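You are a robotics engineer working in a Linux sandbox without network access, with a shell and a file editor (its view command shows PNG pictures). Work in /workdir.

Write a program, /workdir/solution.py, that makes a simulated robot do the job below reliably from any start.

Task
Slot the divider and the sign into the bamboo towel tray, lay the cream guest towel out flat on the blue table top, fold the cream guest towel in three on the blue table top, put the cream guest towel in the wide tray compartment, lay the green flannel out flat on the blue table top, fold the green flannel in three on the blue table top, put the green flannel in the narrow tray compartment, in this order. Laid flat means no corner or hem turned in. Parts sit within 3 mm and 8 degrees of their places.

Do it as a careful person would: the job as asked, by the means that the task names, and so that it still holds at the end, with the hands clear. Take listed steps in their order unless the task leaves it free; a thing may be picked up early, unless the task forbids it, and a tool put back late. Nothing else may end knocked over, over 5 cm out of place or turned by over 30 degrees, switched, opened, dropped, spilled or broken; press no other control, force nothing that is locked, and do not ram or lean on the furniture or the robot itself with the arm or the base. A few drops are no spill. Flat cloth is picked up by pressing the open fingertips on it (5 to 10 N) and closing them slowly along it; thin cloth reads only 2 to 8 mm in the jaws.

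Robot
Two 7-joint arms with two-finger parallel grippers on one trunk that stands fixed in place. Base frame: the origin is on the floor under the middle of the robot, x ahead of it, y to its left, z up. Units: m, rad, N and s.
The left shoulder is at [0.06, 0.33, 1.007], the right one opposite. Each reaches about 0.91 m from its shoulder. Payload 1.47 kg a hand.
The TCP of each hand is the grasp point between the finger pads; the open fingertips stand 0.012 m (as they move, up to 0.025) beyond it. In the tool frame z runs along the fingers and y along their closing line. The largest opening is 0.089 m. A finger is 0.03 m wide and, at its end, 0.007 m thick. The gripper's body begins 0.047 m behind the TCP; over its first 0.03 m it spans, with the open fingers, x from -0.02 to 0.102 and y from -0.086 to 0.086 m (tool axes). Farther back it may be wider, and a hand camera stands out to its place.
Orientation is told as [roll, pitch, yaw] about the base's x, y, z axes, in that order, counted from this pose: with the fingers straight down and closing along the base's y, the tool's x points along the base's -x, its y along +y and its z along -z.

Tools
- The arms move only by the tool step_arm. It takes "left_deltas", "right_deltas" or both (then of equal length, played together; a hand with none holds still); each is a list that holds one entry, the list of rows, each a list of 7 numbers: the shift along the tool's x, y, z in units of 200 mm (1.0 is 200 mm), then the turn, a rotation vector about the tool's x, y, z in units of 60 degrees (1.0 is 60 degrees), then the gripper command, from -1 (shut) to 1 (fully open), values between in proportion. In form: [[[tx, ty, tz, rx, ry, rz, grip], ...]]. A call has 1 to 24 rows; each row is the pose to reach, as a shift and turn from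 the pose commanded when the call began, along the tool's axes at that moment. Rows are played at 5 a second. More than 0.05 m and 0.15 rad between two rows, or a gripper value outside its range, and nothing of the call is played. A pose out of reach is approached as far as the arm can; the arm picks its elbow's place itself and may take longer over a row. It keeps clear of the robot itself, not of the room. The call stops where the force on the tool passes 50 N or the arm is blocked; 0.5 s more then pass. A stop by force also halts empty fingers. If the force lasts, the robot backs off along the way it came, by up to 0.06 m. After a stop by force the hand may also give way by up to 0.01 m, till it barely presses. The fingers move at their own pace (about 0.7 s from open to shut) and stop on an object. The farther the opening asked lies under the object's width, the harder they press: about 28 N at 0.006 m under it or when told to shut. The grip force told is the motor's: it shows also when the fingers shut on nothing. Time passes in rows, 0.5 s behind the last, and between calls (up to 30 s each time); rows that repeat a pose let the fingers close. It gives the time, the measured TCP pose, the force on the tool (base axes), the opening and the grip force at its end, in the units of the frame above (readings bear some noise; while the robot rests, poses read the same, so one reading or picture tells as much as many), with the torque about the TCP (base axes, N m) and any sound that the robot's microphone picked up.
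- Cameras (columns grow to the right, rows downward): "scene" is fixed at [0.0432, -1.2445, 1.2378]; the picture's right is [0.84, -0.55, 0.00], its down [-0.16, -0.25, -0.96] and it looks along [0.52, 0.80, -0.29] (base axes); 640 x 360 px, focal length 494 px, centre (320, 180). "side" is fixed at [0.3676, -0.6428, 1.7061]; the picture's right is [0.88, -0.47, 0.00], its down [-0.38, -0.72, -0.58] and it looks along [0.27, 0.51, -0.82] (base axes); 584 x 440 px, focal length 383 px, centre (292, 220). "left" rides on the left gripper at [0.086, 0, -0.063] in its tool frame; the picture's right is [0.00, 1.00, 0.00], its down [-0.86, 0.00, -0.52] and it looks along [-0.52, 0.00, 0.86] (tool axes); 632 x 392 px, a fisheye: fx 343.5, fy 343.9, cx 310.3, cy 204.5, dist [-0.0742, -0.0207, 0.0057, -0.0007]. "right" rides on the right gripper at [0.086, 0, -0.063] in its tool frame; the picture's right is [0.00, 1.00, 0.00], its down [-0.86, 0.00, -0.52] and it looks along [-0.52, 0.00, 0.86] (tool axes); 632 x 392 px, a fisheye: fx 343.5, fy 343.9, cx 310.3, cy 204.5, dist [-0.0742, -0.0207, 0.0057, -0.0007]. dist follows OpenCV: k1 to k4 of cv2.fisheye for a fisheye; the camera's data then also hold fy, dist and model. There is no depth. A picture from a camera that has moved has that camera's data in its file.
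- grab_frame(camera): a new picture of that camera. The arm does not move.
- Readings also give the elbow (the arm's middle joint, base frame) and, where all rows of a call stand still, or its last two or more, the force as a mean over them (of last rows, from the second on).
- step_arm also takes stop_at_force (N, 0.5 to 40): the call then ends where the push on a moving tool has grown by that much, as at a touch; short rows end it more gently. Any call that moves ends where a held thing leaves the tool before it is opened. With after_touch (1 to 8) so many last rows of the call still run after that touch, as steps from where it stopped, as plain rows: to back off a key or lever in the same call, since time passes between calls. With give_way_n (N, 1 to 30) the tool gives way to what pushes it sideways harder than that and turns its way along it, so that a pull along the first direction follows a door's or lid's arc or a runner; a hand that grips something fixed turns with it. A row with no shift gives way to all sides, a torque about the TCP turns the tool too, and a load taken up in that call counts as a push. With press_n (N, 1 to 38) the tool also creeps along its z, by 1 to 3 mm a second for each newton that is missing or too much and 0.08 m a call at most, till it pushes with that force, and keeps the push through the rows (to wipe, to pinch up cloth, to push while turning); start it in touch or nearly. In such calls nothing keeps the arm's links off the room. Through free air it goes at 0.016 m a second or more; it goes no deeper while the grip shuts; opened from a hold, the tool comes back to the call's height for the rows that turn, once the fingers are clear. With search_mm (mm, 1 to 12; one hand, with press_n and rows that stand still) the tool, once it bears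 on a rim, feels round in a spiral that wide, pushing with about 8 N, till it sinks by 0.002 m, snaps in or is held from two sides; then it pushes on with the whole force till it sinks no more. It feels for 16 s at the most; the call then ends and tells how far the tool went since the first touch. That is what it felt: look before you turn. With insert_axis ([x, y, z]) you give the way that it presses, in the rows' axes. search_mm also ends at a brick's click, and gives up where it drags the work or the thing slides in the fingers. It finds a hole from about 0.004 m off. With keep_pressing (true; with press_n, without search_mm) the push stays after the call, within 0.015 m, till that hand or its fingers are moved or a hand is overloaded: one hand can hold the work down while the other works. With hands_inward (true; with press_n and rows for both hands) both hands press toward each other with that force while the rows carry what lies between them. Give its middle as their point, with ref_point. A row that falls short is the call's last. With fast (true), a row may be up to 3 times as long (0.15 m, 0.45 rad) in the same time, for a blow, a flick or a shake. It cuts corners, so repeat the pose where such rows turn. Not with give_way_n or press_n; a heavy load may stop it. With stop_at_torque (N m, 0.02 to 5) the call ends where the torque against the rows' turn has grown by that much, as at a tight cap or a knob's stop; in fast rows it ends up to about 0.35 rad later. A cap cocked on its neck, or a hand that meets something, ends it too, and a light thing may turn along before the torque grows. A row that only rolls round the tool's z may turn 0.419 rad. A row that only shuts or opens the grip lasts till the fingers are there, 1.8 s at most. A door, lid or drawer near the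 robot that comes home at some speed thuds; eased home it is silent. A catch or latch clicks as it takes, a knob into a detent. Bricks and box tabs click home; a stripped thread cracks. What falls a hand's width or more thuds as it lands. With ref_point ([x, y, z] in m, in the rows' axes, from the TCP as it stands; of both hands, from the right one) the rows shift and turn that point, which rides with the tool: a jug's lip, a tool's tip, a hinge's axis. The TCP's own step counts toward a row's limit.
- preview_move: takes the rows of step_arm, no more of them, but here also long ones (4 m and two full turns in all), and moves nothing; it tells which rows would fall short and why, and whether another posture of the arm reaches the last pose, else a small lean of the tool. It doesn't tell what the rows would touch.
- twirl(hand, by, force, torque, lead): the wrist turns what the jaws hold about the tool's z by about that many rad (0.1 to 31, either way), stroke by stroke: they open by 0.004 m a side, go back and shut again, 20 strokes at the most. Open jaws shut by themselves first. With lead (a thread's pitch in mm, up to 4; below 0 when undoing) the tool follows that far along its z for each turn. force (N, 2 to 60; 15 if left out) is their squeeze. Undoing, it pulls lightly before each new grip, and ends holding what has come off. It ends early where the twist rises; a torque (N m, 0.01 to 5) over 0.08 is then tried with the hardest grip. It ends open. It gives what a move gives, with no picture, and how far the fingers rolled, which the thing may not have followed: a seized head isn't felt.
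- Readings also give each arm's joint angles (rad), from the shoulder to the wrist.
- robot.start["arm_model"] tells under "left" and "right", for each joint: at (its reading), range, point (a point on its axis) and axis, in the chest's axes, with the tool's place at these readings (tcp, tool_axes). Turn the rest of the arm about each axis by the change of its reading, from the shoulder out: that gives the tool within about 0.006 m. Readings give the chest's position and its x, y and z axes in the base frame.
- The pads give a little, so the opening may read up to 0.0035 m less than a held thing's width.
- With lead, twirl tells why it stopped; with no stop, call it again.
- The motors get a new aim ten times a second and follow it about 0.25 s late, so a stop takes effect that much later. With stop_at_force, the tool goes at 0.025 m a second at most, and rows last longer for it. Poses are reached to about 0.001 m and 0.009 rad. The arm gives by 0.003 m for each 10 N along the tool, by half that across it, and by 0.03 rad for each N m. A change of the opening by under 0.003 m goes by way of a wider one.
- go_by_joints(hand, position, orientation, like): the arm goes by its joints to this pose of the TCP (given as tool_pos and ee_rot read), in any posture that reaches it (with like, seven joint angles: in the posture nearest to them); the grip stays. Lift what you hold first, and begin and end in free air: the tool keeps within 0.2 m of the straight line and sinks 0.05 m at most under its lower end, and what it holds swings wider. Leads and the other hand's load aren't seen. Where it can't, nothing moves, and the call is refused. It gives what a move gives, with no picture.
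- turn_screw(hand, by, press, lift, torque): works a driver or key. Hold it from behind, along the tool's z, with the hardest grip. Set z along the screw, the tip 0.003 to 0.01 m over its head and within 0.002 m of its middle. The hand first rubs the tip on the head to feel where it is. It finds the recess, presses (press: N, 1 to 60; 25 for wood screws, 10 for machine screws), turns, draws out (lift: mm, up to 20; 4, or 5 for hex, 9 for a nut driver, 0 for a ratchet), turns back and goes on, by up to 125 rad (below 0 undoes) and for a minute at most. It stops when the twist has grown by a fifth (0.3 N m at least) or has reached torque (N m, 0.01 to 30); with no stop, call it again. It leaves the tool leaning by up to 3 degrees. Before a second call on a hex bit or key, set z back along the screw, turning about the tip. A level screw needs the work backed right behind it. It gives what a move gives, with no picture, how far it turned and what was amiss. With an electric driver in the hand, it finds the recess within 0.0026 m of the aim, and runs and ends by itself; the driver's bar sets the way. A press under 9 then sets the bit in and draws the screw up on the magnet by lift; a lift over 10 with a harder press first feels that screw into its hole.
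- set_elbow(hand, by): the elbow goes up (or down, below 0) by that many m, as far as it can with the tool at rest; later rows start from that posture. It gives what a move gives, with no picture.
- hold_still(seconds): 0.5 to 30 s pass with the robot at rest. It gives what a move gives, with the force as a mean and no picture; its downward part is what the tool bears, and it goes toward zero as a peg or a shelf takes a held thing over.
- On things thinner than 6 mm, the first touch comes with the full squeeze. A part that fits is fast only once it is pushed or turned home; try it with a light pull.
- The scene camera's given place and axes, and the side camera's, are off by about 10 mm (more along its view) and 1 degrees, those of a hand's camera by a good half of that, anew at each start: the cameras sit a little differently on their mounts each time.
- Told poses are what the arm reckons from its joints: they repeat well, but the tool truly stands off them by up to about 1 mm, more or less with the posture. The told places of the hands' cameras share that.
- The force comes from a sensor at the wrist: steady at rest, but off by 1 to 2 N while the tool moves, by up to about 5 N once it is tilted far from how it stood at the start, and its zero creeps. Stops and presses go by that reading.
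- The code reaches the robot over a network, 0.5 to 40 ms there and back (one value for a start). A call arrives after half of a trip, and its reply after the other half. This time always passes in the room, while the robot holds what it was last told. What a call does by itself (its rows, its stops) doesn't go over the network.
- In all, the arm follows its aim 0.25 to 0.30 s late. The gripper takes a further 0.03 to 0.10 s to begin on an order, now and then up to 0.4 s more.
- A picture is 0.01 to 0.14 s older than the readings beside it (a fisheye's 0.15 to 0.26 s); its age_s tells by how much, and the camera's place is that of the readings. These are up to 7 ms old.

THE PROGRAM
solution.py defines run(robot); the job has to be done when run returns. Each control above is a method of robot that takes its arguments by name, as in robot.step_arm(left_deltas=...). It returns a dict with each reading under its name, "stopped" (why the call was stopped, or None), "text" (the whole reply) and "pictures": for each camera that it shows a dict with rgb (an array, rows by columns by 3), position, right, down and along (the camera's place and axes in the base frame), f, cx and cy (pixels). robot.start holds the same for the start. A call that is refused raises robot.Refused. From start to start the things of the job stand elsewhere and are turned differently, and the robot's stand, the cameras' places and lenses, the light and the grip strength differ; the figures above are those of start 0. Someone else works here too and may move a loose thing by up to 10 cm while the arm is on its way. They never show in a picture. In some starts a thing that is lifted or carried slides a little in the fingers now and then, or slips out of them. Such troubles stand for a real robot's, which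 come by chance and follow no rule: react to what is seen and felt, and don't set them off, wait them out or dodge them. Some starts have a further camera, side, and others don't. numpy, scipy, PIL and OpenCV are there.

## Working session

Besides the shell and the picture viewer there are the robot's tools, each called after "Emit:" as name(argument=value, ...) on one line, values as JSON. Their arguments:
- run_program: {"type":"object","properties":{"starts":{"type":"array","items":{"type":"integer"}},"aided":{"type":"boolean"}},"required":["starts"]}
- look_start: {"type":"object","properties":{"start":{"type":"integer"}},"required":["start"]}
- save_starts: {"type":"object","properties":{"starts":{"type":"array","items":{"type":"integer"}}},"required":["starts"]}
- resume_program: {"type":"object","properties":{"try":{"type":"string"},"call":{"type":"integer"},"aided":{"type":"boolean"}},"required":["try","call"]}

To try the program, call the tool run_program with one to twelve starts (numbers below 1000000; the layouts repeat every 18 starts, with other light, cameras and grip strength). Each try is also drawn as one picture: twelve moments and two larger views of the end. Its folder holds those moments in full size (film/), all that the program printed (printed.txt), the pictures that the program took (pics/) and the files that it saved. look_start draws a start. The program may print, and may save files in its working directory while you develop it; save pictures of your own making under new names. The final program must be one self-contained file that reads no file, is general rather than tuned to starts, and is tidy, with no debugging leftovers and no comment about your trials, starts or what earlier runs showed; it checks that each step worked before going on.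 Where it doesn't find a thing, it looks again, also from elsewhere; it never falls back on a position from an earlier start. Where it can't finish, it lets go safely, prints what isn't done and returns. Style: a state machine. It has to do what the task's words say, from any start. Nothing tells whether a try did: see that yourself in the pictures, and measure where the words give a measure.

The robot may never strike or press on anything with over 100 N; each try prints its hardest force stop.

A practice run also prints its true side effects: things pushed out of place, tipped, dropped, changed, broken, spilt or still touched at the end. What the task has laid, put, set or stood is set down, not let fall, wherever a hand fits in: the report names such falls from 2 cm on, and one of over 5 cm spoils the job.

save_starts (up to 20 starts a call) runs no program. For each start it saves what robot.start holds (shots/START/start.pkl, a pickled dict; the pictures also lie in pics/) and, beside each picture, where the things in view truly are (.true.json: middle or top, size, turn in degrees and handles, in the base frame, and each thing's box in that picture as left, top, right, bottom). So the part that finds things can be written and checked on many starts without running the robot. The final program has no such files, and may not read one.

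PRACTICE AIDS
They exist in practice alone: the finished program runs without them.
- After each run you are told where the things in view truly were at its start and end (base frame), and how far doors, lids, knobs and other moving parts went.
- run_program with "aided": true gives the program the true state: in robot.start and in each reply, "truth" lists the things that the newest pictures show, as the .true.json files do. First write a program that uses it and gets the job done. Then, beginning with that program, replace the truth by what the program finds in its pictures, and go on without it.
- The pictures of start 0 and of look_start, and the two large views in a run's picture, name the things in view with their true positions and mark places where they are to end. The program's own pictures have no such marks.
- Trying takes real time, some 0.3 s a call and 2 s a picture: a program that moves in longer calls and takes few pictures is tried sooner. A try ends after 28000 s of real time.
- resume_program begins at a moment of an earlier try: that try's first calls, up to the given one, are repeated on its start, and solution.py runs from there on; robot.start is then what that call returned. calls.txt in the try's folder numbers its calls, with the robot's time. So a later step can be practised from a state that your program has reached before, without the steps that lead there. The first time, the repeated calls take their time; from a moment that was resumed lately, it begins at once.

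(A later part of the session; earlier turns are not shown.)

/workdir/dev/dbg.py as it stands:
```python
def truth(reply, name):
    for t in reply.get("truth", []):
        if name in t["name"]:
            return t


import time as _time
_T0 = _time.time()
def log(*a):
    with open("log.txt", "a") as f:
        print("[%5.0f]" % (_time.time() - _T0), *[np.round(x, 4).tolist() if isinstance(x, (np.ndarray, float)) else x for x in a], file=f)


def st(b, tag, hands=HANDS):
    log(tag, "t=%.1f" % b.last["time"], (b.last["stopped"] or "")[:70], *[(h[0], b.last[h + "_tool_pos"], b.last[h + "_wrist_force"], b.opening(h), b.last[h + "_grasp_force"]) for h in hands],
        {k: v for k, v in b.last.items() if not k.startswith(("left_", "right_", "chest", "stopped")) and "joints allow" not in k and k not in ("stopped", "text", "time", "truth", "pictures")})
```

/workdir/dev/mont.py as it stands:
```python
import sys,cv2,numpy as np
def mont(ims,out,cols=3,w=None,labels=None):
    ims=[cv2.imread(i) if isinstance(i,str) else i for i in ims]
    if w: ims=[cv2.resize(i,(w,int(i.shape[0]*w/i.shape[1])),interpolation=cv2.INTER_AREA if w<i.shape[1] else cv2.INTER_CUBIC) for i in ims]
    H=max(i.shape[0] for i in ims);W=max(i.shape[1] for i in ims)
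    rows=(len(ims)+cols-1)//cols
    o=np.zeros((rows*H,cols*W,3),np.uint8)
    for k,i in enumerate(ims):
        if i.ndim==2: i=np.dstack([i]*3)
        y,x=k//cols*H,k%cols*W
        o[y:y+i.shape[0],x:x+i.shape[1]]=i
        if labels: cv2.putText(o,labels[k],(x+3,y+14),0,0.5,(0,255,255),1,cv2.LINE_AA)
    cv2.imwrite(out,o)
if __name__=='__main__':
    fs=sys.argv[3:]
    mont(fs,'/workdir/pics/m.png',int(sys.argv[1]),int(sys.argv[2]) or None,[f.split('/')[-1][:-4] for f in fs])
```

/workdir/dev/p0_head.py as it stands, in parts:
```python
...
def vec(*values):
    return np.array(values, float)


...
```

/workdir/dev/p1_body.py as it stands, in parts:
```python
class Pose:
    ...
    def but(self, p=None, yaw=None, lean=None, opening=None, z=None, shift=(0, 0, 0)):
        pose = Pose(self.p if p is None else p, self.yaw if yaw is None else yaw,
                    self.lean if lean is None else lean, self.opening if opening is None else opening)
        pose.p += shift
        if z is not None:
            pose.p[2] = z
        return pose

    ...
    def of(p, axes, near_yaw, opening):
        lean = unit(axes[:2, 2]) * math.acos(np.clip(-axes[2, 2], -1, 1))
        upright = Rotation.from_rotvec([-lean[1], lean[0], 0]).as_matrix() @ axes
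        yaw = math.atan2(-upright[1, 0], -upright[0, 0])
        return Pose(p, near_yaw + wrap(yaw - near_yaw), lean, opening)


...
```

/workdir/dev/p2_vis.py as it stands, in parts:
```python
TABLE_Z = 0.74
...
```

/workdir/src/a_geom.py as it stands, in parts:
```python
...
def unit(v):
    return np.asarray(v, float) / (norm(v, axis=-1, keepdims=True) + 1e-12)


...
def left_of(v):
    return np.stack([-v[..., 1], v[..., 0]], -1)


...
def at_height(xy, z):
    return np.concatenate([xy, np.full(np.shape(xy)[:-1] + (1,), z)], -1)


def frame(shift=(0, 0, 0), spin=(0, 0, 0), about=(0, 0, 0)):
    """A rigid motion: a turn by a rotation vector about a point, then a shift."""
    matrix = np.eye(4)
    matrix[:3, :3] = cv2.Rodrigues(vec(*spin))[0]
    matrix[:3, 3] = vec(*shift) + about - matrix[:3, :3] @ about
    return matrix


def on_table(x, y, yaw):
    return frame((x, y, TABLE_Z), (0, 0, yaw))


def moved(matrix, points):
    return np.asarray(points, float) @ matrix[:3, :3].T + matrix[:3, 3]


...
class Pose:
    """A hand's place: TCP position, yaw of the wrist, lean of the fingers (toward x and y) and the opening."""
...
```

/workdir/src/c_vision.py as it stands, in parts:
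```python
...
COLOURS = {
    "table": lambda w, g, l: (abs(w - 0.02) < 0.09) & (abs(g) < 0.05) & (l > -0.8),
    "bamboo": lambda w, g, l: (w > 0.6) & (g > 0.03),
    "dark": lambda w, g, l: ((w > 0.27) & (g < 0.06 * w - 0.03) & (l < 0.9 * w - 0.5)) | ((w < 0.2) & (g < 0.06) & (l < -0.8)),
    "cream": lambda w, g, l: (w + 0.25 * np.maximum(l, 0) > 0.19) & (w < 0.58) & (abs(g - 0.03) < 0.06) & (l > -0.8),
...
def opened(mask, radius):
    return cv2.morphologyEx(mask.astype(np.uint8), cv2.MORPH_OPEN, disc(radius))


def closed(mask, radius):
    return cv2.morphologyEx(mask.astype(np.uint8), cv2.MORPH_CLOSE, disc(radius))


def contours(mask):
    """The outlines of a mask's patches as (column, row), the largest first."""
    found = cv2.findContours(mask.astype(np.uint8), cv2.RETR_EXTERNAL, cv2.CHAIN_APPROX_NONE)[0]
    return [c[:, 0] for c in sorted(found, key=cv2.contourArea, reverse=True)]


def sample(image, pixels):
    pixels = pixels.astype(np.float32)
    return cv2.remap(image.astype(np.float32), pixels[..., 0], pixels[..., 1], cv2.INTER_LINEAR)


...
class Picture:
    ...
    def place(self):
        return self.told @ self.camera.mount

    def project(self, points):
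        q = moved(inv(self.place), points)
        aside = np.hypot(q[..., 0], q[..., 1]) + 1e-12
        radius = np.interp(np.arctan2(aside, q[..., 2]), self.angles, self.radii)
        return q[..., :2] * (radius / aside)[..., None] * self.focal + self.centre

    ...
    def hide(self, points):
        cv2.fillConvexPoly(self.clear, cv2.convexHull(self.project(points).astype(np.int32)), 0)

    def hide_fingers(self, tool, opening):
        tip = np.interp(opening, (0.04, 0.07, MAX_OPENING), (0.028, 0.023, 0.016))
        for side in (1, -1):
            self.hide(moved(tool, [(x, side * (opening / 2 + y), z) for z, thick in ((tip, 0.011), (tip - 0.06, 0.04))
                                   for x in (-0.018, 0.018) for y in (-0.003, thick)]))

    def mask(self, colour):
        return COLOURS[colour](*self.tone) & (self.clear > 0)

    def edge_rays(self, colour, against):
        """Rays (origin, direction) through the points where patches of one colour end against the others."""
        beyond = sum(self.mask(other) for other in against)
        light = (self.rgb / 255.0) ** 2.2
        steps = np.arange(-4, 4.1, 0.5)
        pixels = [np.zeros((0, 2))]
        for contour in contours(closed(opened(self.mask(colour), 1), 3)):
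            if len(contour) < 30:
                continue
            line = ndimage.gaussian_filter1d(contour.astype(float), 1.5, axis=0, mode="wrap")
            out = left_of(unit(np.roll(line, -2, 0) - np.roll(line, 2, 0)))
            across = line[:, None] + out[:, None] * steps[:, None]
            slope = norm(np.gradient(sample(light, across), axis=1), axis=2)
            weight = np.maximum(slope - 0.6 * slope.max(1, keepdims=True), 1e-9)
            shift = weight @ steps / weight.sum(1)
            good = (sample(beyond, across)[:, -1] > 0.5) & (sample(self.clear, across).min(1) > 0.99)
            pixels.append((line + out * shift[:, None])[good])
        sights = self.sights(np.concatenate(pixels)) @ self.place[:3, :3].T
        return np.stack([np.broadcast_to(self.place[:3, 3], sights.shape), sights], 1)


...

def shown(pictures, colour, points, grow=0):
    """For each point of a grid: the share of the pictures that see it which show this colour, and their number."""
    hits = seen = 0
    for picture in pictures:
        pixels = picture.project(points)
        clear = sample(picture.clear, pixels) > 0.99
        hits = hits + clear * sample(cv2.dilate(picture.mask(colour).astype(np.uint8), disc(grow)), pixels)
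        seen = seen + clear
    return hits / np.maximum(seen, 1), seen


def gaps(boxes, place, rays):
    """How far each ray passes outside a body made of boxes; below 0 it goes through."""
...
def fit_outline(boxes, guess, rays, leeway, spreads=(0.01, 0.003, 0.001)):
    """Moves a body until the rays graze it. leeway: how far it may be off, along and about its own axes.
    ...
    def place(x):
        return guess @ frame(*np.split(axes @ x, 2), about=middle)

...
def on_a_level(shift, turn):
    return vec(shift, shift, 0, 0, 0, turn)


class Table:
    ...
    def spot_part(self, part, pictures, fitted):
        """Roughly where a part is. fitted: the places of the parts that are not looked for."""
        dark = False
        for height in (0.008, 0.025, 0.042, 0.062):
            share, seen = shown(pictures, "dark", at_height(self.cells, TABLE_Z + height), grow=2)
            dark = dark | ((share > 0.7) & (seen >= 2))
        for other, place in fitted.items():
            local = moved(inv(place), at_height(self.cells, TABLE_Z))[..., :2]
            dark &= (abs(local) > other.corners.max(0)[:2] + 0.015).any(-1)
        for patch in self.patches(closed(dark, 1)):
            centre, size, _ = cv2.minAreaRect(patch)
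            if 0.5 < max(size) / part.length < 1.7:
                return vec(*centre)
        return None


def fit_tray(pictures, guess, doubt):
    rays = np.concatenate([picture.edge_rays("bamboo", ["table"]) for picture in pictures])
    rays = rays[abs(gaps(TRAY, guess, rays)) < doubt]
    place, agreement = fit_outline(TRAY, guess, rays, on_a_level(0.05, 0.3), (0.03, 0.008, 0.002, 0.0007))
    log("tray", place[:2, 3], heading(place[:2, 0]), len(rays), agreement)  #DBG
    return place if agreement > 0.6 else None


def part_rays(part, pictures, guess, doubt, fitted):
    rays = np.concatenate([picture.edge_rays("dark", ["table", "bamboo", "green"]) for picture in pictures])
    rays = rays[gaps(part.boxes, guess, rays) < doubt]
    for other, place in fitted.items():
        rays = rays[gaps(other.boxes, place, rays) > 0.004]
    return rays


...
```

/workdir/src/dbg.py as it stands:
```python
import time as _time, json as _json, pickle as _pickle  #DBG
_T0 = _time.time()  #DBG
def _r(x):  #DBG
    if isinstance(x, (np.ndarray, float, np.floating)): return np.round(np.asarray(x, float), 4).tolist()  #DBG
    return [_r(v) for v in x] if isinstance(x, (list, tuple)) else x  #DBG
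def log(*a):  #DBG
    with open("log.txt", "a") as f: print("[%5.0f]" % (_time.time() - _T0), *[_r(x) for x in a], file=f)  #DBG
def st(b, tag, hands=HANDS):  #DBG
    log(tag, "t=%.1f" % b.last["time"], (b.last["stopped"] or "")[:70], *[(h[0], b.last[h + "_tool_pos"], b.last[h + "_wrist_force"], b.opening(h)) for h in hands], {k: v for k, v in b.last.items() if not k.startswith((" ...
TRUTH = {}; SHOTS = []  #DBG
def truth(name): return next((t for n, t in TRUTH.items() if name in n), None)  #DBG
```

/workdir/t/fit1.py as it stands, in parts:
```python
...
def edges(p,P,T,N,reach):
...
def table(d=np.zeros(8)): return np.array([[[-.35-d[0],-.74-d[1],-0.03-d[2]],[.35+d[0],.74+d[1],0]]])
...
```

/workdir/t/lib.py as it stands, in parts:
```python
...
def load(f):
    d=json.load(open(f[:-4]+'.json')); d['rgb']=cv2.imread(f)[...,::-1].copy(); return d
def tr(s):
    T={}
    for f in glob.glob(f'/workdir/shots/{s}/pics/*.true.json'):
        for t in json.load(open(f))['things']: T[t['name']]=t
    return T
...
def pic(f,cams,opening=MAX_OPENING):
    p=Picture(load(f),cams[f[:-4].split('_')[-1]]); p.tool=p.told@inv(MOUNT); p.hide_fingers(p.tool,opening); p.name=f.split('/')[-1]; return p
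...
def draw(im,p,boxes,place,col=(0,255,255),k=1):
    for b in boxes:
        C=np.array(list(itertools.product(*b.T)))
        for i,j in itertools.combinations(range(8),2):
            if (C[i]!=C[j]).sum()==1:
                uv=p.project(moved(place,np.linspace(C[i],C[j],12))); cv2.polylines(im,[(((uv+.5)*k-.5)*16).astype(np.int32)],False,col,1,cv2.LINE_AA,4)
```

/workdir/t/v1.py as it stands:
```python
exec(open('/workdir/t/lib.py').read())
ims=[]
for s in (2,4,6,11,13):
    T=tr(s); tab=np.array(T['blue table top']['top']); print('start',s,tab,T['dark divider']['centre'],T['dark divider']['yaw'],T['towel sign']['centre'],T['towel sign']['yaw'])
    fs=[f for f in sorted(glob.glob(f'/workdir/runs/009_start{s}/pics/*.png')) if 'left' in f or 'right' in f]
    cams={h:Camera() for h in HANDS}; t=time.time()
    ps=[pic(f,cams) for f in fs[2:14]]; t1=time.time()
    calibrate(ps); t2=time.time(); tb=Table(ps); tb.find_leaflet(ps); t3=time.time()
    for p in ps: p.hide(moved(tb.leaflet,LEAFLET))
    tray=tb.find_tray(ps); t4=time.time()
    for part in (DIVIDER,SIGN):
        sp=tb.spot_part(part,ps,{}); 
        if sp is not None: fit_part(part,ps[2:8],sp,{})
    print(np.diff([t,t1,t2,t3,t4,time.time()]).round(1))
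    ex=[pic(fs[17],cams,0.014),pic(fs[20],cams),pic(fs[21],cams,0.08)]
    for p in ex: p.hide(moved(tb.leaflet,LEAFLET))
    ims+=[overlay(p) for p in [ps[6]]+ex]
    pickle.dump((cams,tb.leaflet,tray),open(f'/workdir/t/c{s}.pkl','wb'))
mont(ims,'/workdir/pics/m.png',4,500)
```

View /workdir/pics/m.png

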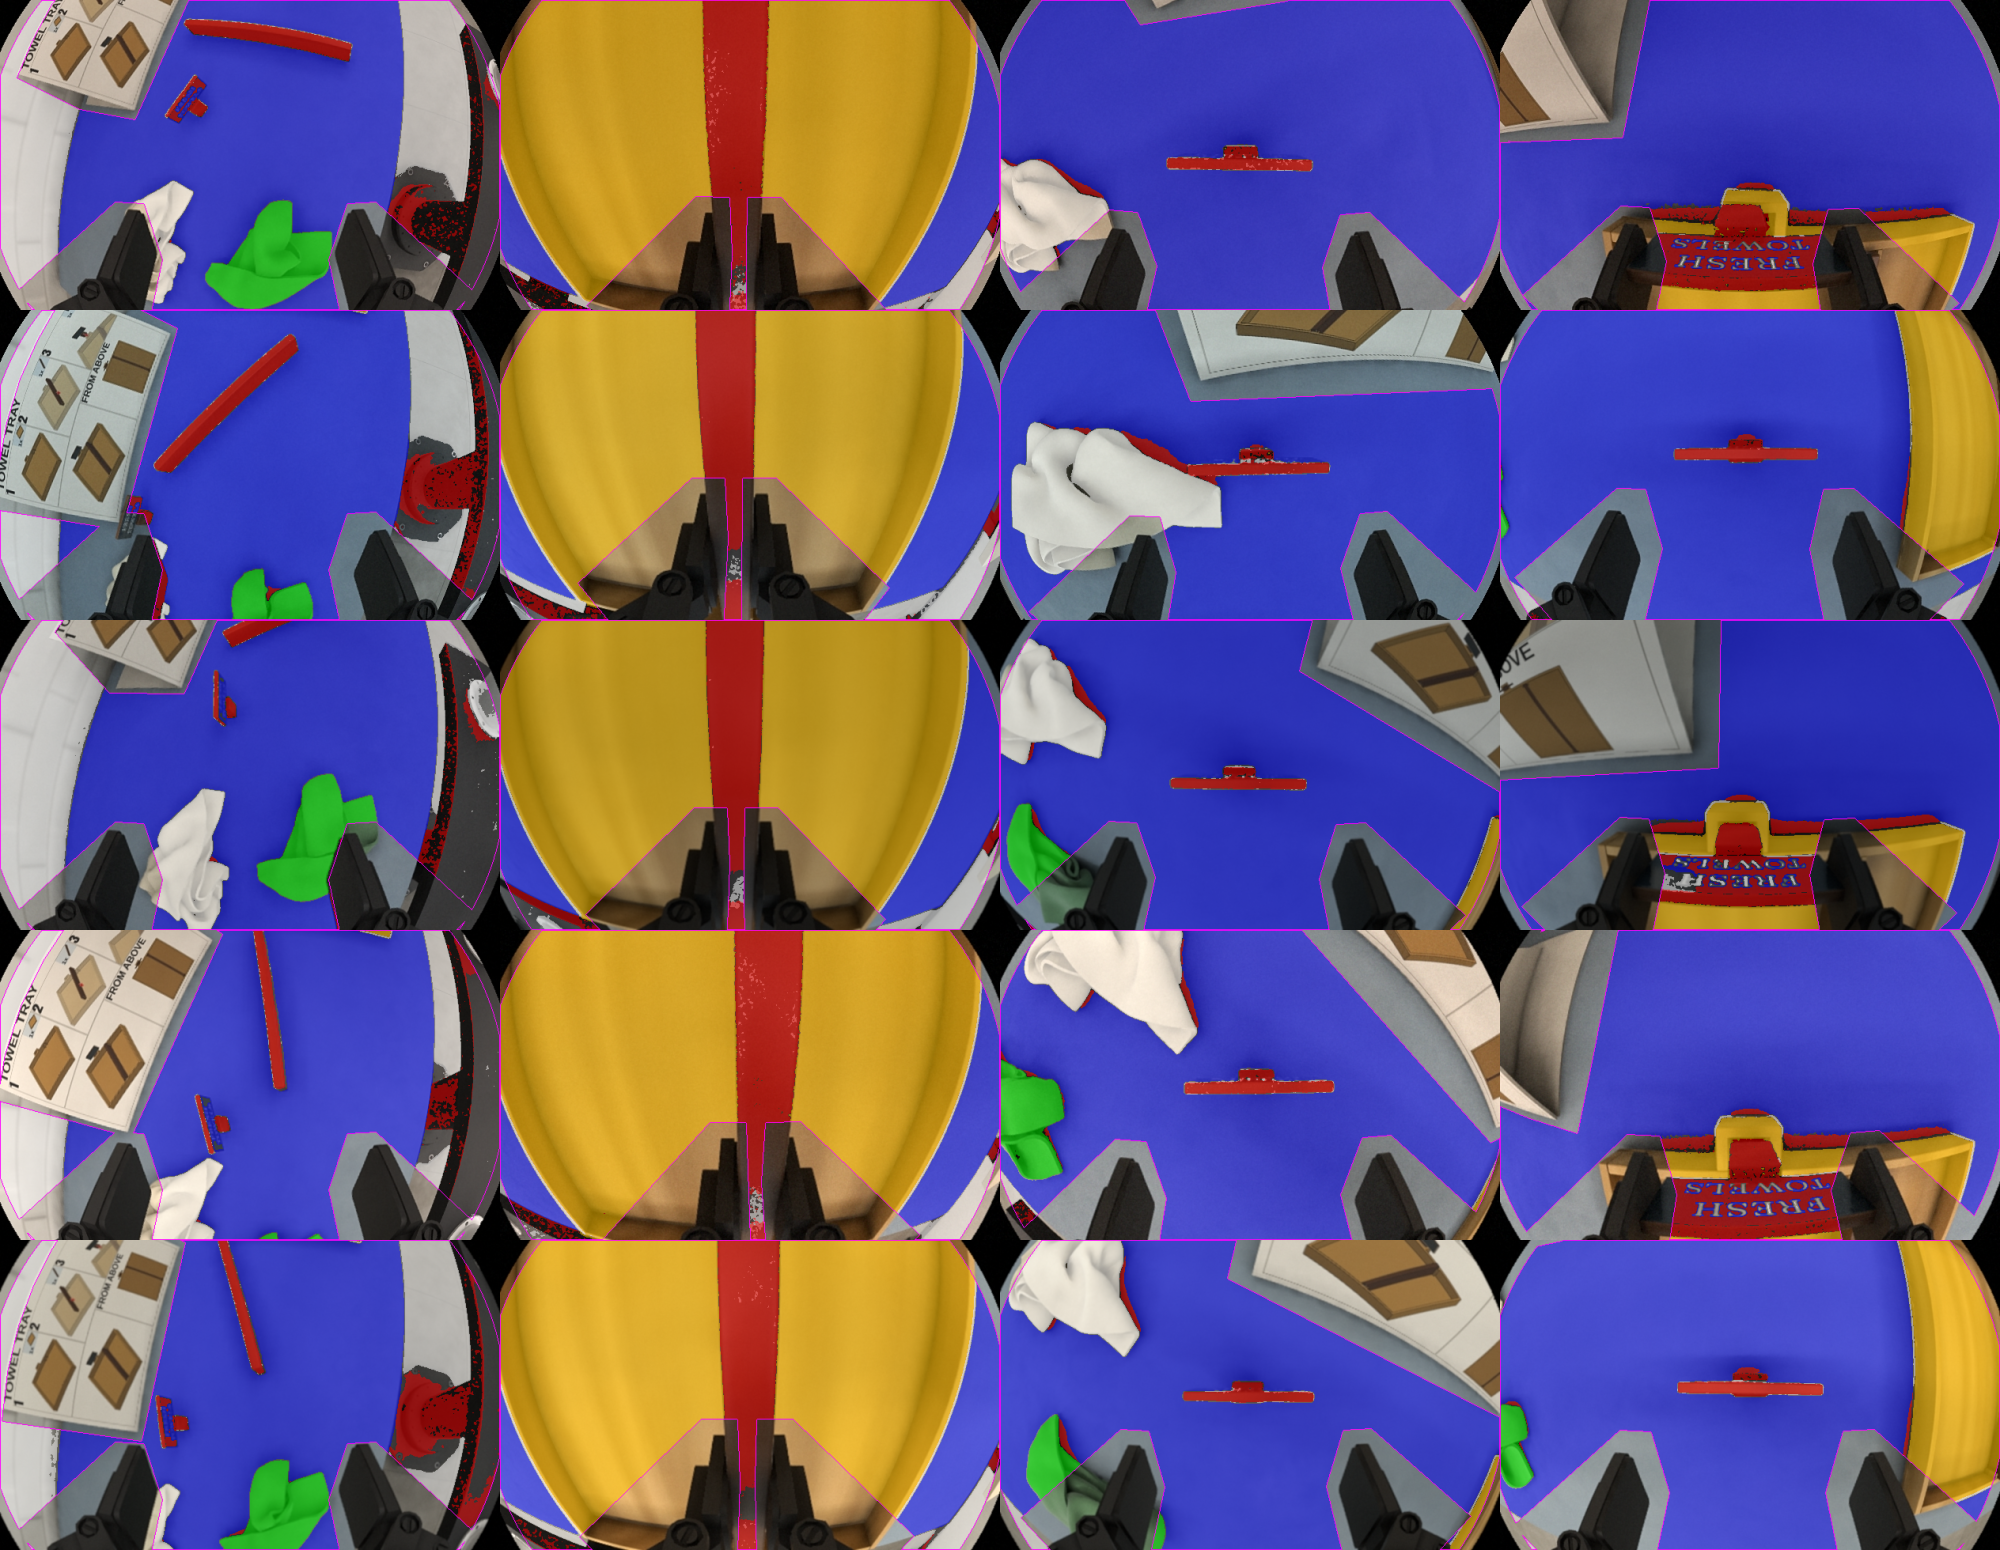

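```bash
cd /workdir; cat > t/v2.py <<'E'
exec(open('/workdir/t/lib.py').read())
ims=[]
for s in (2,6,13):
    T=tr(s); cams,leaf,tray=pickle.load(open(f'/workdir/t/c{s}.pkl','rb'))
    fs=[f for f in sorted(glob.glob(f'/workdir/runs/009_start{s}/pics/*.png')) if 'left' in f or 'right' in f]
    for f in (fs[4],fs[8],fs[21] if s!=13 else fs[22]):
        p=pic(f,cams); c=p.project(np.array(T['towel sign']['centre'])) if f in fs[:14] else vec(300,270)
        R=40 if f in fs[:14] else 70
        crop=lambda a: cv2.resize(cv2.getRectSubPix(a,(2*R,2*R),tuple(c.round()+.5)),(160,160),interpolation=cv2.INTER_NEAREST)
        cm=lambda a,lo,hi: cv2.applyColorMap(np.clip((a-lo)/(hi-lo)*255,0,255).astype(np.uint8),cv2.COLORMAP_JET)
        ims+=[crop(p.rgb[...,::-1].copy()),crop(cm(p.tone[0],-.3,.3)),crop(cm(p.tone[1],-.1,.1)),crop(cm(p.tone[2],-1.5,0.5))]
mont(ims,'/workdir/pics/m.png',12)
m=np.zeros((50,50),np.uint8); m[10:40,10:40]=1; c=contours(m)[0].astype(float); print(c[10],left_of(unit(c[12]-c[8])))
E
python3 t/v2.py
```

```text
[10. 20.] [-1.  0.]
```

View /workdir/pics/m.png

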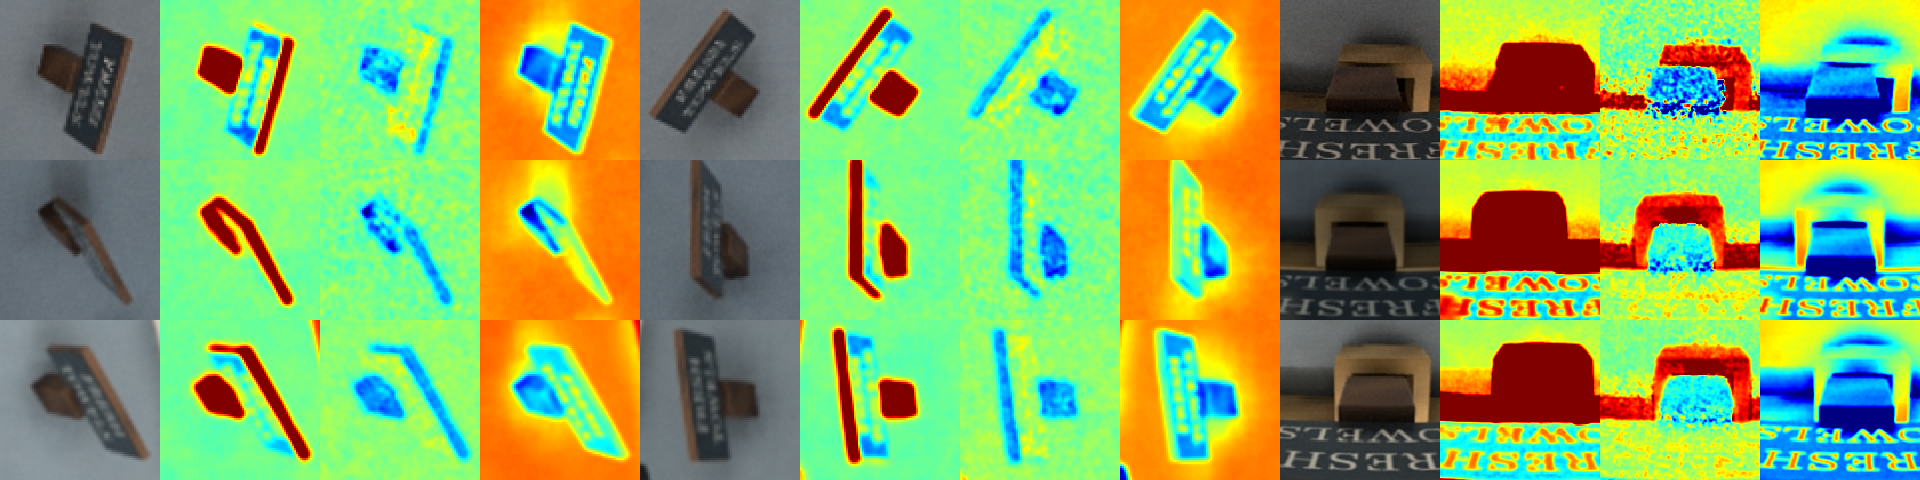

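```bash
cd /workdir; python3 - <<'E'
import re
s=open('src/c_vision.py').read()
s=s.replace('''((w > 0.27) & (g < 0.06 * w - 0.03) & (l < 0.9 * w - 0.5)) | ((w < 0.2) & (g < 0.06) & (l < -0.8)),''','''((w > 0.3) & (g < 0.05 * w - 0.025) & (l < w - 0.45)) | ((w < -0.02) & (g < 0.05) & (l < -0.45)),''')
s=s.replace('''(abs(w - 0.02) < 0.09) & (abs(g) < 0.05) & (l > -0.8)''','''(abs(w + 0.1 * np.minimum(l, -0.1)) < 0.08) & (abs(g) < 0.05) & (l > -1.1)''')
s=s.replace("contours(closed(opened(self.mask(colour), 1), 3))","contours(opened(closed(self.mask(colour), 3), 1))")
s=s.replace("((tip, 0.011), (tip - 0.06, 0.04))","((tip, 0.01), (tip - 0.055, 0.026))").replace("for x in (-0.018, 0.018) for y in (-0.003, thick)","for x in (-0.018, 0.018) for y in (-0.002, thick)")
open('src/c_vision.py','w').write(s)
E
cat > t/v3.py <<'E'
exec(open('/workdir/t/lib.py').read())
def er(self,colour,against,gam,win,mode):
        beyond = sum(self.mask(other) for other in against)
        light = (self.rgb / 255.0) ** gam
        steps = np.arange(-4, 4.1, 0.5)
        pixels = [np.zeros((0, 2))]
        for contour in contours(opened(closed(self.mask(colour), 3), 1)):
            if len(contour) < 30: continue
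            line = ndimage.gaussian_filter1d(contour.astype(float), 1.5, axis=0, mode="wrap")
            out = left_of(unit(np.roll(line, -2, 0) - np.roll(line, 2, 0)))
            across = line[:, None] + out[:, None] * steps[:, None]
            c=sample(light, across); d=np.gradient(c, axis=1)
            if mode: b=unit(c[:,-1:]); d=d-mode*b*(d*b).sum(-1,keepdims=True)
            slope = norm(d, axis=2)
            peak=steps[(slope*np.exp(-(steps/win)**2/2)).argmax(1)]
            slope*=abs(steps-peak[:,None])<1.6
            weight = np.maximum(slope - 0.6 * slope.max(1, keepdims=True), 1e-9)
            shift = weight @ steps / weight.sum(1)
            good = (sample(beyond, across)[:, -1] > 0.5) & (sample(self.clear, across).min(1) > 0.99)
            pixels.append((line + out * shift[:, None])[good])
        sights = self.sights(np.concatenate(pixels)) @ self.place[:3, :3].T
        return np.stack([np.broadcast_to(self.place[:3, 3], sights.shape), sights], 1)
D=[]
for s in (2,4,6,11,13):
    T=tr(s); cams,leaf,_=pickle.load(open(f'/workdir/t/c{s}.pkl','rb')); tab=T['blue table top']['top']
    fs=[f for f in sorted(glob.glob(f'/workdir/runs/009_start{s}/pics/*.png')) if 'left' in f or 'right' in f][:17]
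    X=[(TRAY,'bamboo',on_table(tab[0]-.105,tab[1]-.375,0)),(DIVIDER.boxes,'dark',on_table(*T['dark divider']['centre'][:2],math.radians(T['dark divider']['yaw']+90))),(SIGN.boxes,'dark',on_table(*T['towel sign']['centre'][:2],math.radians(T['towel sign']['yaw']+90)))]
    D.append(([pic(f,cams) for f in fs if 'right' in f],X))
for gam,win,mode in ((2.2,9,0),(1,9,0),(1,2,0),(2.2,2,0),(1,2,.8),(2.2,2,.8),(1.5,2,.8)):
    R=[[],[],[]]
    for ps,X in D:
        for k,(B,col,P) in enumerate(X):
            r=np.concatenate([er(p,col,['table'],gam,win,mode) for p in ps]); r=r[gaps(B,P,r)<0.02]
            Q,a=fit_outline(B,P,r,on_a_level(.05,.3)); g=gaps(B,Q,r)*1000; R[k].append((np.mean(abs(g)<2),np.median(g),np.median(abs(g-np.median(g)))))
    print(gam,win,mode,np.mean(R,1).round(2).tolist())
E
python3 t/v3.py
```

```text
2.2 9 0 [[0.48, -2.95, 2.52], [0.88, -0.36, 0.51], [0.75, -0.26, 0.79]]
1 9 0 [[0.46, -3.54, 3.03], [0.88, -0.57, 0.5], [0.74, -0.49, 0.88]]
1 2 0 [[0.68, -0.56, 0.99], [0.86, -0.6, 0.53], [0.71, -0.55, 0.94]]
2.2 2 0 [[0.7, -0.7, 0.97], [0.87, -0.41, 0.53], [0.72, -0.28, 0.84]]
1 2 0.8 [[0.91, -0.14, 0.5], [0.83, -0.63, 0.53], [0.69, -0.65, 0.96]]
2.2 2 0.8 [[0.84, -0.45, 0.65], [0.83, -0.33, 0.58], [0.7, -0.23, 0.87]]
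1.5 2 0.8 [[0.88, -0.25, 0.54], [0.84, -0.49, 0.49], [0.7, -0.45, 0.9]]
```

```bash
cd /workdir; python3 - <<'E'
s=open('src/c_vision.py').read()
s=s.replace('''        light = (self.rgb / 255.0) ** 2.2
''','')
s=s.replace('''            slope = norm(np.gradient(sample(light, across), axis=1), axis=2)
''','''            colours = sample(self.rgb, across)
            change, shade = np.gradient(colours, axis=1), unit(colours[:, -1:])
            slope = norm(change - 0.75 * shade * (change * shade).sum(-1, keepdims=True), axis=2)
            slope *= abs(steps - steps[(slope * np.exp(-steps ** 2 / 8)).argmax(1), None]) < 1.6
''')
s=s.replace("(share > 0.7) & (seen >= 2)","(share > 0.7) & (share * seen > 1.5)")
s=s.replace('''        for other, place in fitted.items():
            local =''','''        dark &= (abs(self.cells - self.middle) < self.high - self.middle - 0.02).all(-1)
        for other, place in fitted.items():
            local =''')
s=s.replace('''def shown(pictures''','''def shown(pictures''')
s=s.replace('''    def mask(self, colour):''','''    def keep_to(self, table):
        """Leaves out the leaflet and all that lies beyond the table's edges."""
        corners = np.array([table.low, (table.low[0], table.high[1]), table.high, (table.high[0], table.low[1])])
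        edge = np.linspace(corners, np.roll(corners, -1, 0), 30, axis=1).reshape(-1, 2)
        self.clear &= cv2.fillPoly(0 * self.clear, [self.project(at_height(edge, TABLE_Z)).astype(np.int32)], 1)
        self.hide(moved(table.leaflet, LEAFLET))

    def mask(self, colour):''')
s=s.replace('''        dark &= (abs(self.cells - self.middle) < self.high - self.middle - 0.02).all(-1)
''','')
open('src/c_vision.py','w').write(s)
s=open('t/v1.py').read()
s=s.replace("p.hide(moved(tb.leaflet,LEAFLET))","p.keep_to(tb)").replace("tb.leaflet,tray","tb,tray")
open('t/v1.py','w').write(s)
E
python3 t/v1.py
cat > t/v4.py <<'E'
exec(open('/workdir/t/lib.py').read())
ims=[]
for s in (2,4,6,11,13):
    cams,tb,tray=pickle.load(open(f'/workdir/t/c{s}.pkl','rb')); print(s)
    fs=[f for f in sorted(glob.glob(f'/workdir/runs/009_start{s}/pics/*.png')) if 'left' in f or 'right' in f]
    for part,f in ((DIVIDER,fs[17]),(SIGN,fs[-2])):
        p=pic(f,cams,part.width)
        guess=p.tool@inv(part.grip.but(lean=Pose.of(p.tool,0,0).lean).matrix)
        r=part_rays(part,[p],guess,0.012,{}); r=r[gaps(part.boxes,guess,r)>-0.005]
        held,a=fit_outline(part.boxes,guess,r,vec(.003,.003,.002,.01,.03,.02),(.003,.001,.0003))
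        d=inv(guess)@held; p.keep_to(tb); t2=fit_tray([p],tray,0.03)
        e=inv(t2@frame(part.seat))@held
        print('  ',part.name,len(r),round(a,2),'inhand',(d[:3,3]*1000).round(1),(cv2.Rodrigues(d[:3,:3])[0].ravel()*1000).round(),'rel seat',(e[:3,3]*1000).round(1),(cv2.Rodrigues(e[:3,:3])[0].ravel()*1000).round())
        k=1 if part is DIVIDER else 2
        im=cv2.resize(p.rgb[...,::-1],None,fx=k,fy=k,interpolation=cv2.INTER_CUBIC); draw(im,p,part.boxes,held,k=k); draw(im,p,TRAY,t2,(0,255,0),k)
        for u in p.project(r[:,0]+r[:,1]): im[int((u[1]+.5)*k),int((u[0]+.5)*k)]=(0,0,255)
        ims.append(im if k==1 else im[380:772,300:932])
mont(ims[:6],'/workdir/pics/m.png',3)
E
python3 t/v4.py
```

```text
start 2 [ 0.72 -0.3   0.74] [0.622, -0.264, 0.762] -95.0 [0.704, -0.109, 0.78] -114.0
    mounts 1327 [[[1.246, 3.496, -10.3002], [-5.2172, -1.2641, 5.7991]], [[3.185, -3.5049, 0.3539], [3.6356, -2.0836, -6.0916]]]
    table [0.36, -1.05] [1.075, 0.45] leaflet [0.1475, 0.005] -0.02 1.7566
    tray [0.6142, -0.6762] 0.0025 3104 0.8799
    part divider [0.6224, -0.2635] 3167 0.6146 [0.6208, -0.2629, 0.7612] [-0.0037, -0.0236, 0.9997] -0.092
    part sign [0.7052, -0.1122] 1004 0.6972 [0.7033, -0.1068, 0.7821] [-0.0078, 0.0149, 0.9999] -0.4227
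[0.2 1.3 0.5 0.1 1.4]
start 4 [0.72 0.   0.74] [0.664, 0.041, 0.762] -34.0 [0.774, 0.266, 0.78] -98.0
    mounts 1412 [[[-6.4663, -1.2484, -1.0469], [-3.7985, 0.173, 9.1276]], [[4.8022, 7.2929, -1.3258], [-9.7149, 1.8374, 1.9049]]]
    table [0.36, -0.75] [1.075, 0.745] leaflet [0.1375, 0.0925] 0.02 1.7407
    tray [0.6133, -0.3745] -0.0014 4501 0.8404
    part divider [0.6617, 0.0413] 1947 0.8459 [0.6627, 0.0398, 0.7636] [-0.0402, 0.0272, 0.9988] 0.9754
    part sign [0.7753, 0.2648] 489 0.7102 [0.7719, 0.2653, 0.7834] [-0.0126, -0.002, 0.9999] -0.1342
[0.3 1.2 0.5 0.1 1.6]
start 6 [ 0.57 -0.35  0.74] [0.493, -0.42, 0.762] -51.0 [0.571, -0.18, 0.78] -72.0
    mounts 1508 [[[6.343, 2.3627, -1.375], [0.5712, 5.6904, -7.2446]], [[3.3035, -0.3252, -2.2585], [-0.5827, 6.3727, -3.1615]]]
    table [0.215, -1.105] [0.925, 0.395] leaflet [0.125, -0.075] 0.02 1.7388
    tray [0.4644, -0.7272] -0.0012 2674 0.9463
    part divider [0.4909, -0.4255] 1971 0.7482 [0.4929, -0.4221, 0.7617] [0.0028, 0.0091, 1.0] 0.6832
    part sign [0.5747, -0.1762] 938 0.5915 [0.5721, -0.1807, 0.7792] [-0.0165, -0.0054, 0.9998] 0.3046
[0.2 1.  0.4 0.1 1.5]
start 11 [0.62 0.   0.74] [0.552, -0.02, 0.762] 20.0 [0.574, 0.202, 0.78] -59.0
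    mounts 1986 [[[-1.6788, 3.6187, 8.1167], [2.1591, -3.809, -8.776]], [[-5.1499, -0.9893, 7.1835], [2.2548, 11.4217, 10.2245]]]
    table [0.265, -0.75] [0.98, 0.745] leaflet [0.1125, 0.0625] -0.14 1.7293
    tray [0.5144, -0.3769] -0.0013 4482 0.9632
    part divider [0.5528, -0.019] 2219 0.7086 [0.5526, -0.02, 0.7608] [-0.0323, -0.0137, 0.9994] 1.9211
    part sign [0.578, 0.204] 852 0.6831 [0.5744, 0.2017, 0.7821] [-0.01, 0.005, 0.9999] 0.5482
[0.3 1.2 0.4 0.1 1.3]
start 13 [0.72 0.   0.74] [0.659, -0.044, 0.762] -152.0 [0.699, 0.207, 0.78] -65.0
    mounts 1815 [[[-0.7104, 4.9187, -6.1781], [0.4729, 4.1129, 2.4206]], [[0.4527, 4.3328, 7.3062], [2.9566, -10.2293, 3.8722]]]
    table [0.365, -0.75] [1.08, 0.75] leaflet [0.1025, 0.04] 0.12 1.7659
    tray [0.6156, -0.3746] -0.0004 4197 0.9333
    part divider [0.6598, -0.0414] 2111 0.7879 [0.6607, -0.0432, 0.7606] [-0.039, -0.0241, 0.9989] -1.0831
    part sign [0.6982, 0.2098] 778 0.7038 [0.7001, 0.2069, 0.78] [-0.0211, 0.0012, 0.9998] 0.4306
[0.3 1.3 0.5 0.1 1.8]
2
    tray [0.6139, -0.6825] -0.0088 492 0.6748
   divider 490 1.0 inhand [ 0.2 -0.4  1.1] [  0. -10.  -4.] rel seat [-0.1  5.4 42.6] [  0. -10.  -3.]
    tray [0.6129, -0.6776] -0.0162 228 0.8991
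   sign 438 0.84 inhand [ 5.4 -0.5  1.1] [-1. -3.  6.] rel seat [ 6.4  7.9 35.9] [-6. -3. 34.]
4
    tray [0.6134, -0.3749] 0.0027 465 0.9785
   divider 416 1.0 inhand [ 0.2 -0.   2. ] [  0. -13.  -3.] rel seat [ 1.1 -0.8 42.7] [  0. -13.  -6.]
    tray [0.6131, -0.3762] -0.0026 217 0.9493
   sign 388 0.99 inhand [-0.1 -0.2  3.2] [ -1. -17.  15.] rel seat [ 1.8  4.  37.9] [  1. -17.  14.]
6
    tray [0.4645, -0.7243] 0.0016 442 0.9186
   divider 468 1.0 inhand [-0.1 -0.9 -1.1] [ 0.  6. -1.] rel seat [ 2.6 -2.3 38.5] [ 0.  6. -2.]
    tray [0.4648, -0.724] -0.0016 323 0.7593
   sign 376 0.87 inhand [ 0.3 -0.4 -2.9] [  5. -15.  -9.] rel seat [ 0.2 -2.1 37.4] [  6. -15. -10.]
11
    tray [0.5143, -0.3798] -0.0058 347 0.8276
   divider 480 1.0 inhand [ 0.  -0.2 -0.1] [ 0. -2. -3.] rel seat [ 1.2  2.9 41.9] [ 0. -2.  6.]
    tray [0.5009, -0.3876] 0.088 268 0.5373Traceback (most recent call last):
  File "/workdir/t/v4.py", line 12, in <module>
    e=inv(t2@frame(part.seat))@held
          ~~^~~~~~~~~~~~~~~~~
ValueError: matmul: Input operand 0 does not have enough dimensions (has 0, gufunc core with signature (n?,k),(k,m?)->(n?,m?) requires 1)
```

View /workdir/pics/m.png

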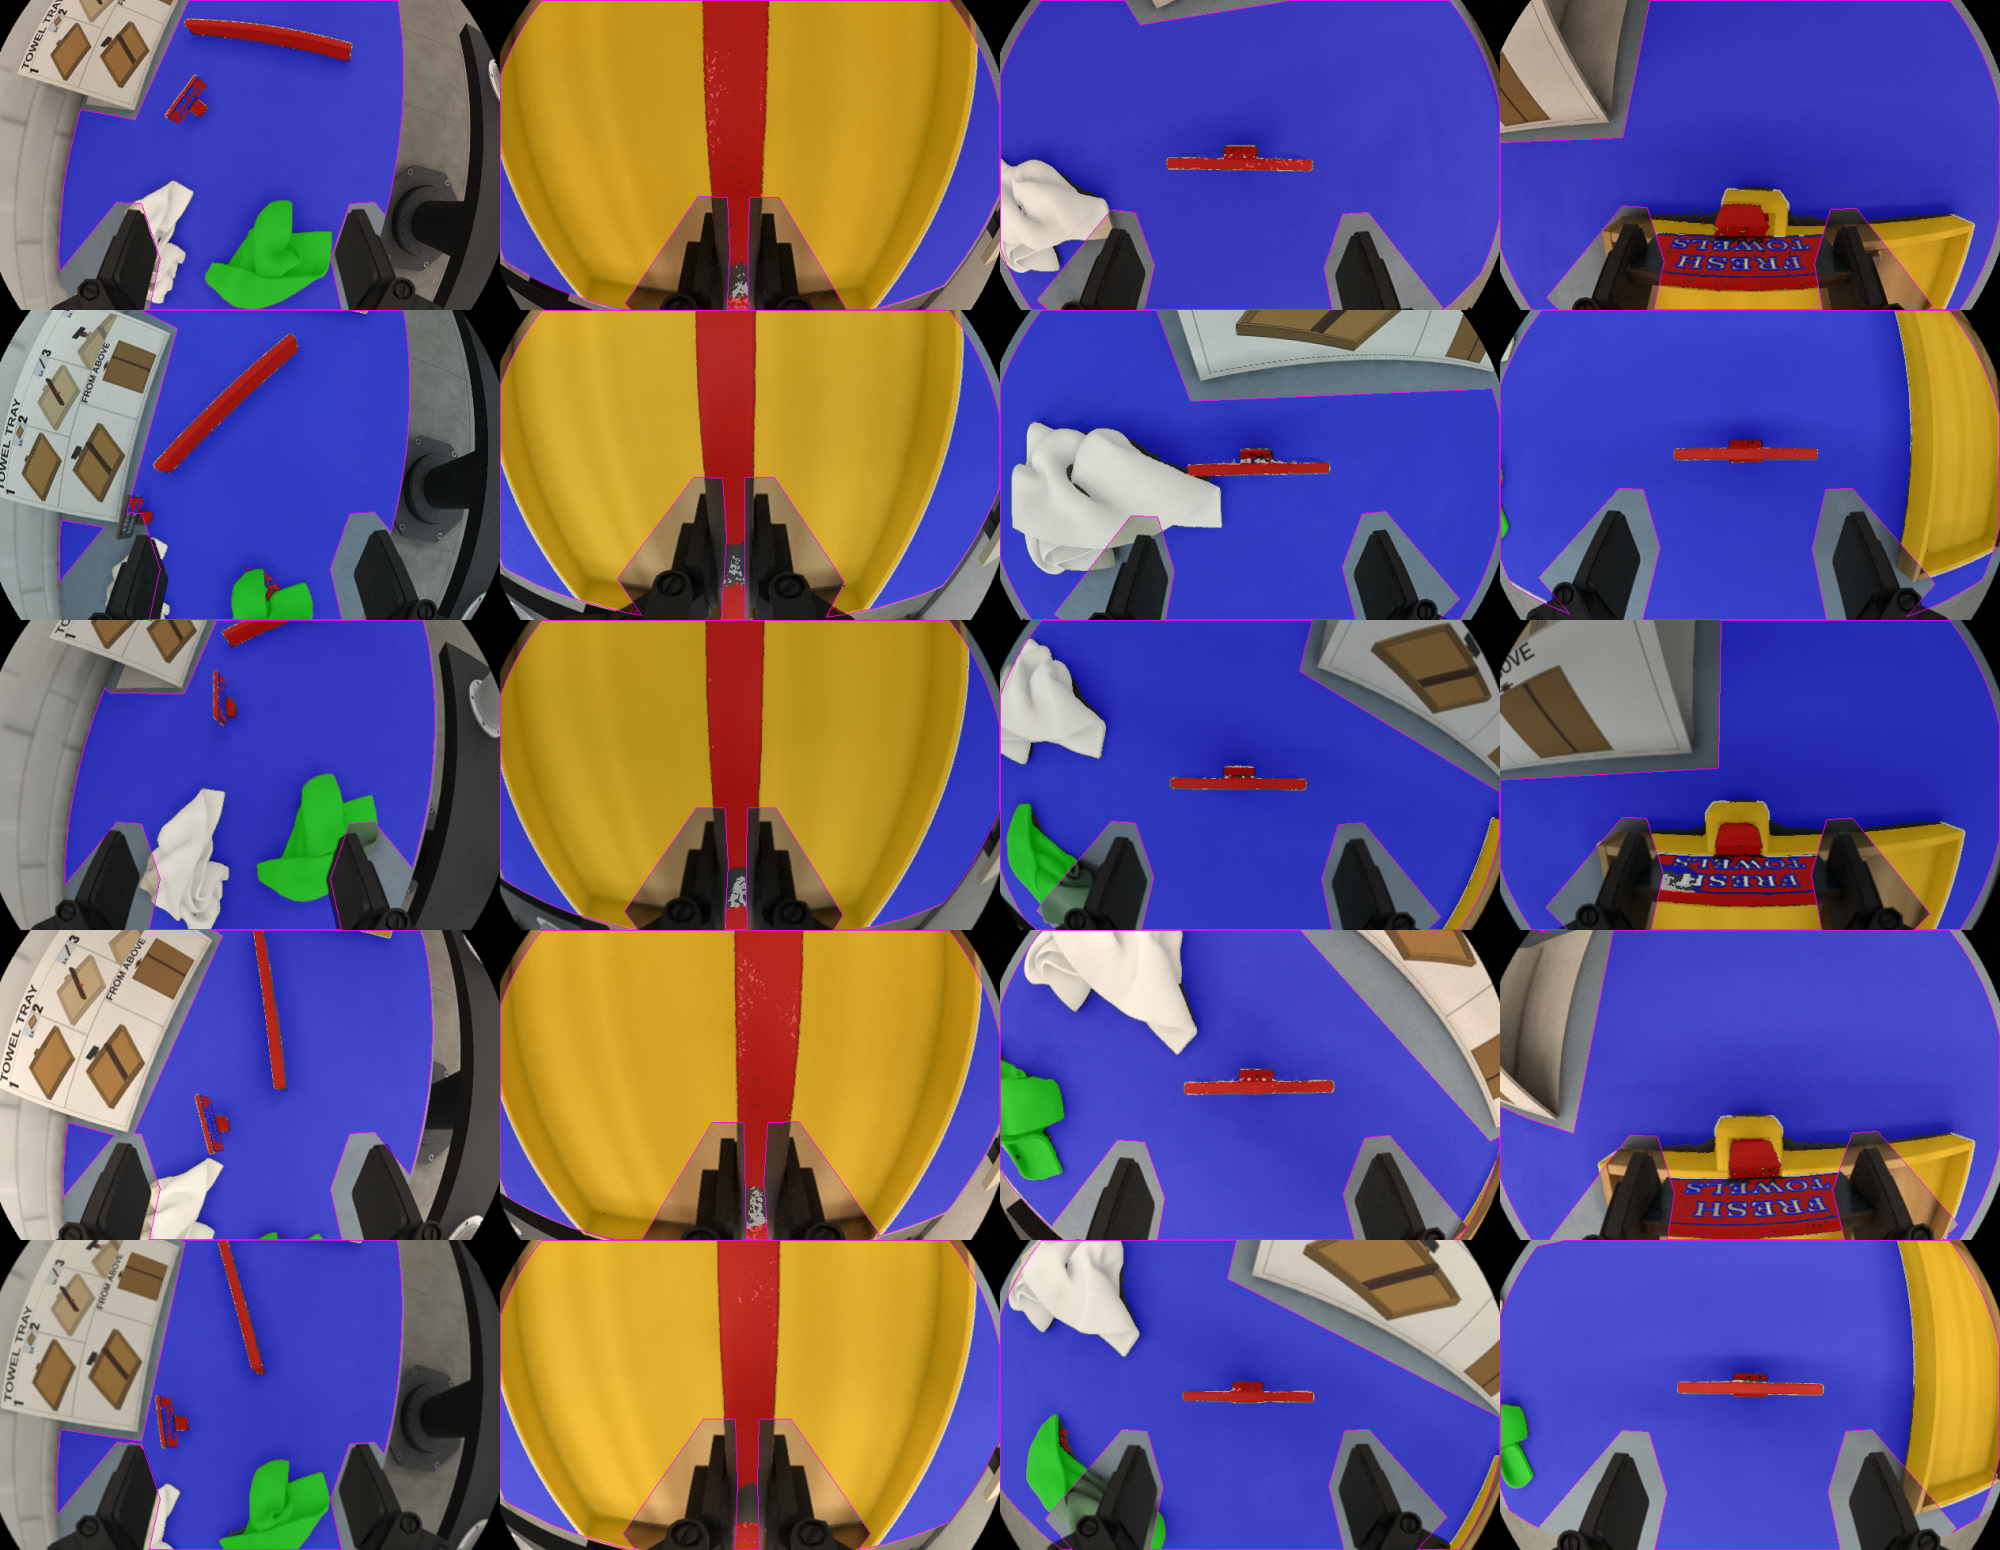

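```bash
cd /workdir; sed -i 's/place, agreement = fit_outline(TRAY, guess, rays, on_a_level(0.05, 0.3), (0.03, 0.008, 0.002, 0.0007))/place, agreement = fit_outline(TRAY, guess, rays, vec(doubt, doubt, 0.003, 0, 0, 3 * doubt), (doubt \/ 2, 0.002, 0.0007))/; s/return place if agreement > 0.6 else None/return place if agreement > 0.5 else None/' src/c_vision.py; sed -i 's/fit_tray(\[p\],tray,0.03)/fit_tray([p],tray,0.012)/; s/mont(ims\[:6\]/mont(ims[1::2]+ims[:1]/' t/v4.py; python3 t/v4.py
```

```text
2
    tray [0.614, -0.6797] -0.0066 492 0.9919
   divider 490 1.0 inhand [ 0.2 -0.4  1.1] [  0. -10.  -4.] rel seat [-0.2  2.5 40.3] [  0. -10.  -5.]
    tray [0.613, -0.6773] -0.0165 228 0.8991
   sign 438 0.84 inhand [ 5.4 -0.5  1.1] [-1. -3.  6.] rel seat [ 6.3  7.6 35.6] [-6. -3. 34.]
4
    tray [0.6134, -0.3736] 0.0029 465 0.9957
   divider 416 1.0 inhand [ 0.2 -0.   2. ] [  0. -13.  -3.] rel seat [ 1.1 -2.1 41.5] [  0. -13.  -6.]
    tray [0.6138, -0.3745] -0.0061 209 0.9856
   sign 388 0.99 inhand [-0.1 -0.2  3.2] [ -1. -17.  15.] rel seat [ 0.8  3.  36.8] [  1. -17.  18.]
6
    tray [0.4644, -0.7257] -0.0005 442 1.0
   divider 468 1.0 inhand [-0.1 -0.9 -1.1] [ 0.  6. -1.] rel seat [ 2.7 -0.8 39.9] [ 0.  6. -0.]
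    tray [0.4647, -0.725] -0.0012 245 1.0
   sign 376 0.87 inhand [ 0.3 -0.4 -2.9] [  5. -15.  -9.] rel seat [ 0.4 -1.1 38.4] [  6. -15. -11.]
11
    tray [0.5143, -0.3773] -0.0051 347 1.0
   divider 480 1.0 inhand [ 0.  -0.2 -0.1] [ 0. -2. -3.] rel seat [ 1.2  0.3 39.9] [ 0. -2.  5.]
    tray [0.5137, -0.3747] 0.0009 200 1.0
   sign 297 0.83 inhand [-0.2  0.6  0. ] [  9. -25.  11.] rel seat [ 0.4 -1.1 39.6] [  8. -25.  12.]
13
    tray [0.6155, -0.3745] -0.0035 444 0.9955
   divider 446 1.0 inhand [-0.3 -0.5 -2.4] [ 0. 11. -2.] rel seat [ 0.1 -0.8 40.9] [ 0. 11.  6.]
    tray [0.6154, -0.3745] -0.0124 167 0.988
   sign 486 0.81 inhand [ 2.  -0.3 -2.2] [  1. -17.  -4.] rel seat [ 0.8  2.1 37.9] [ -1. -17.  13.]
```

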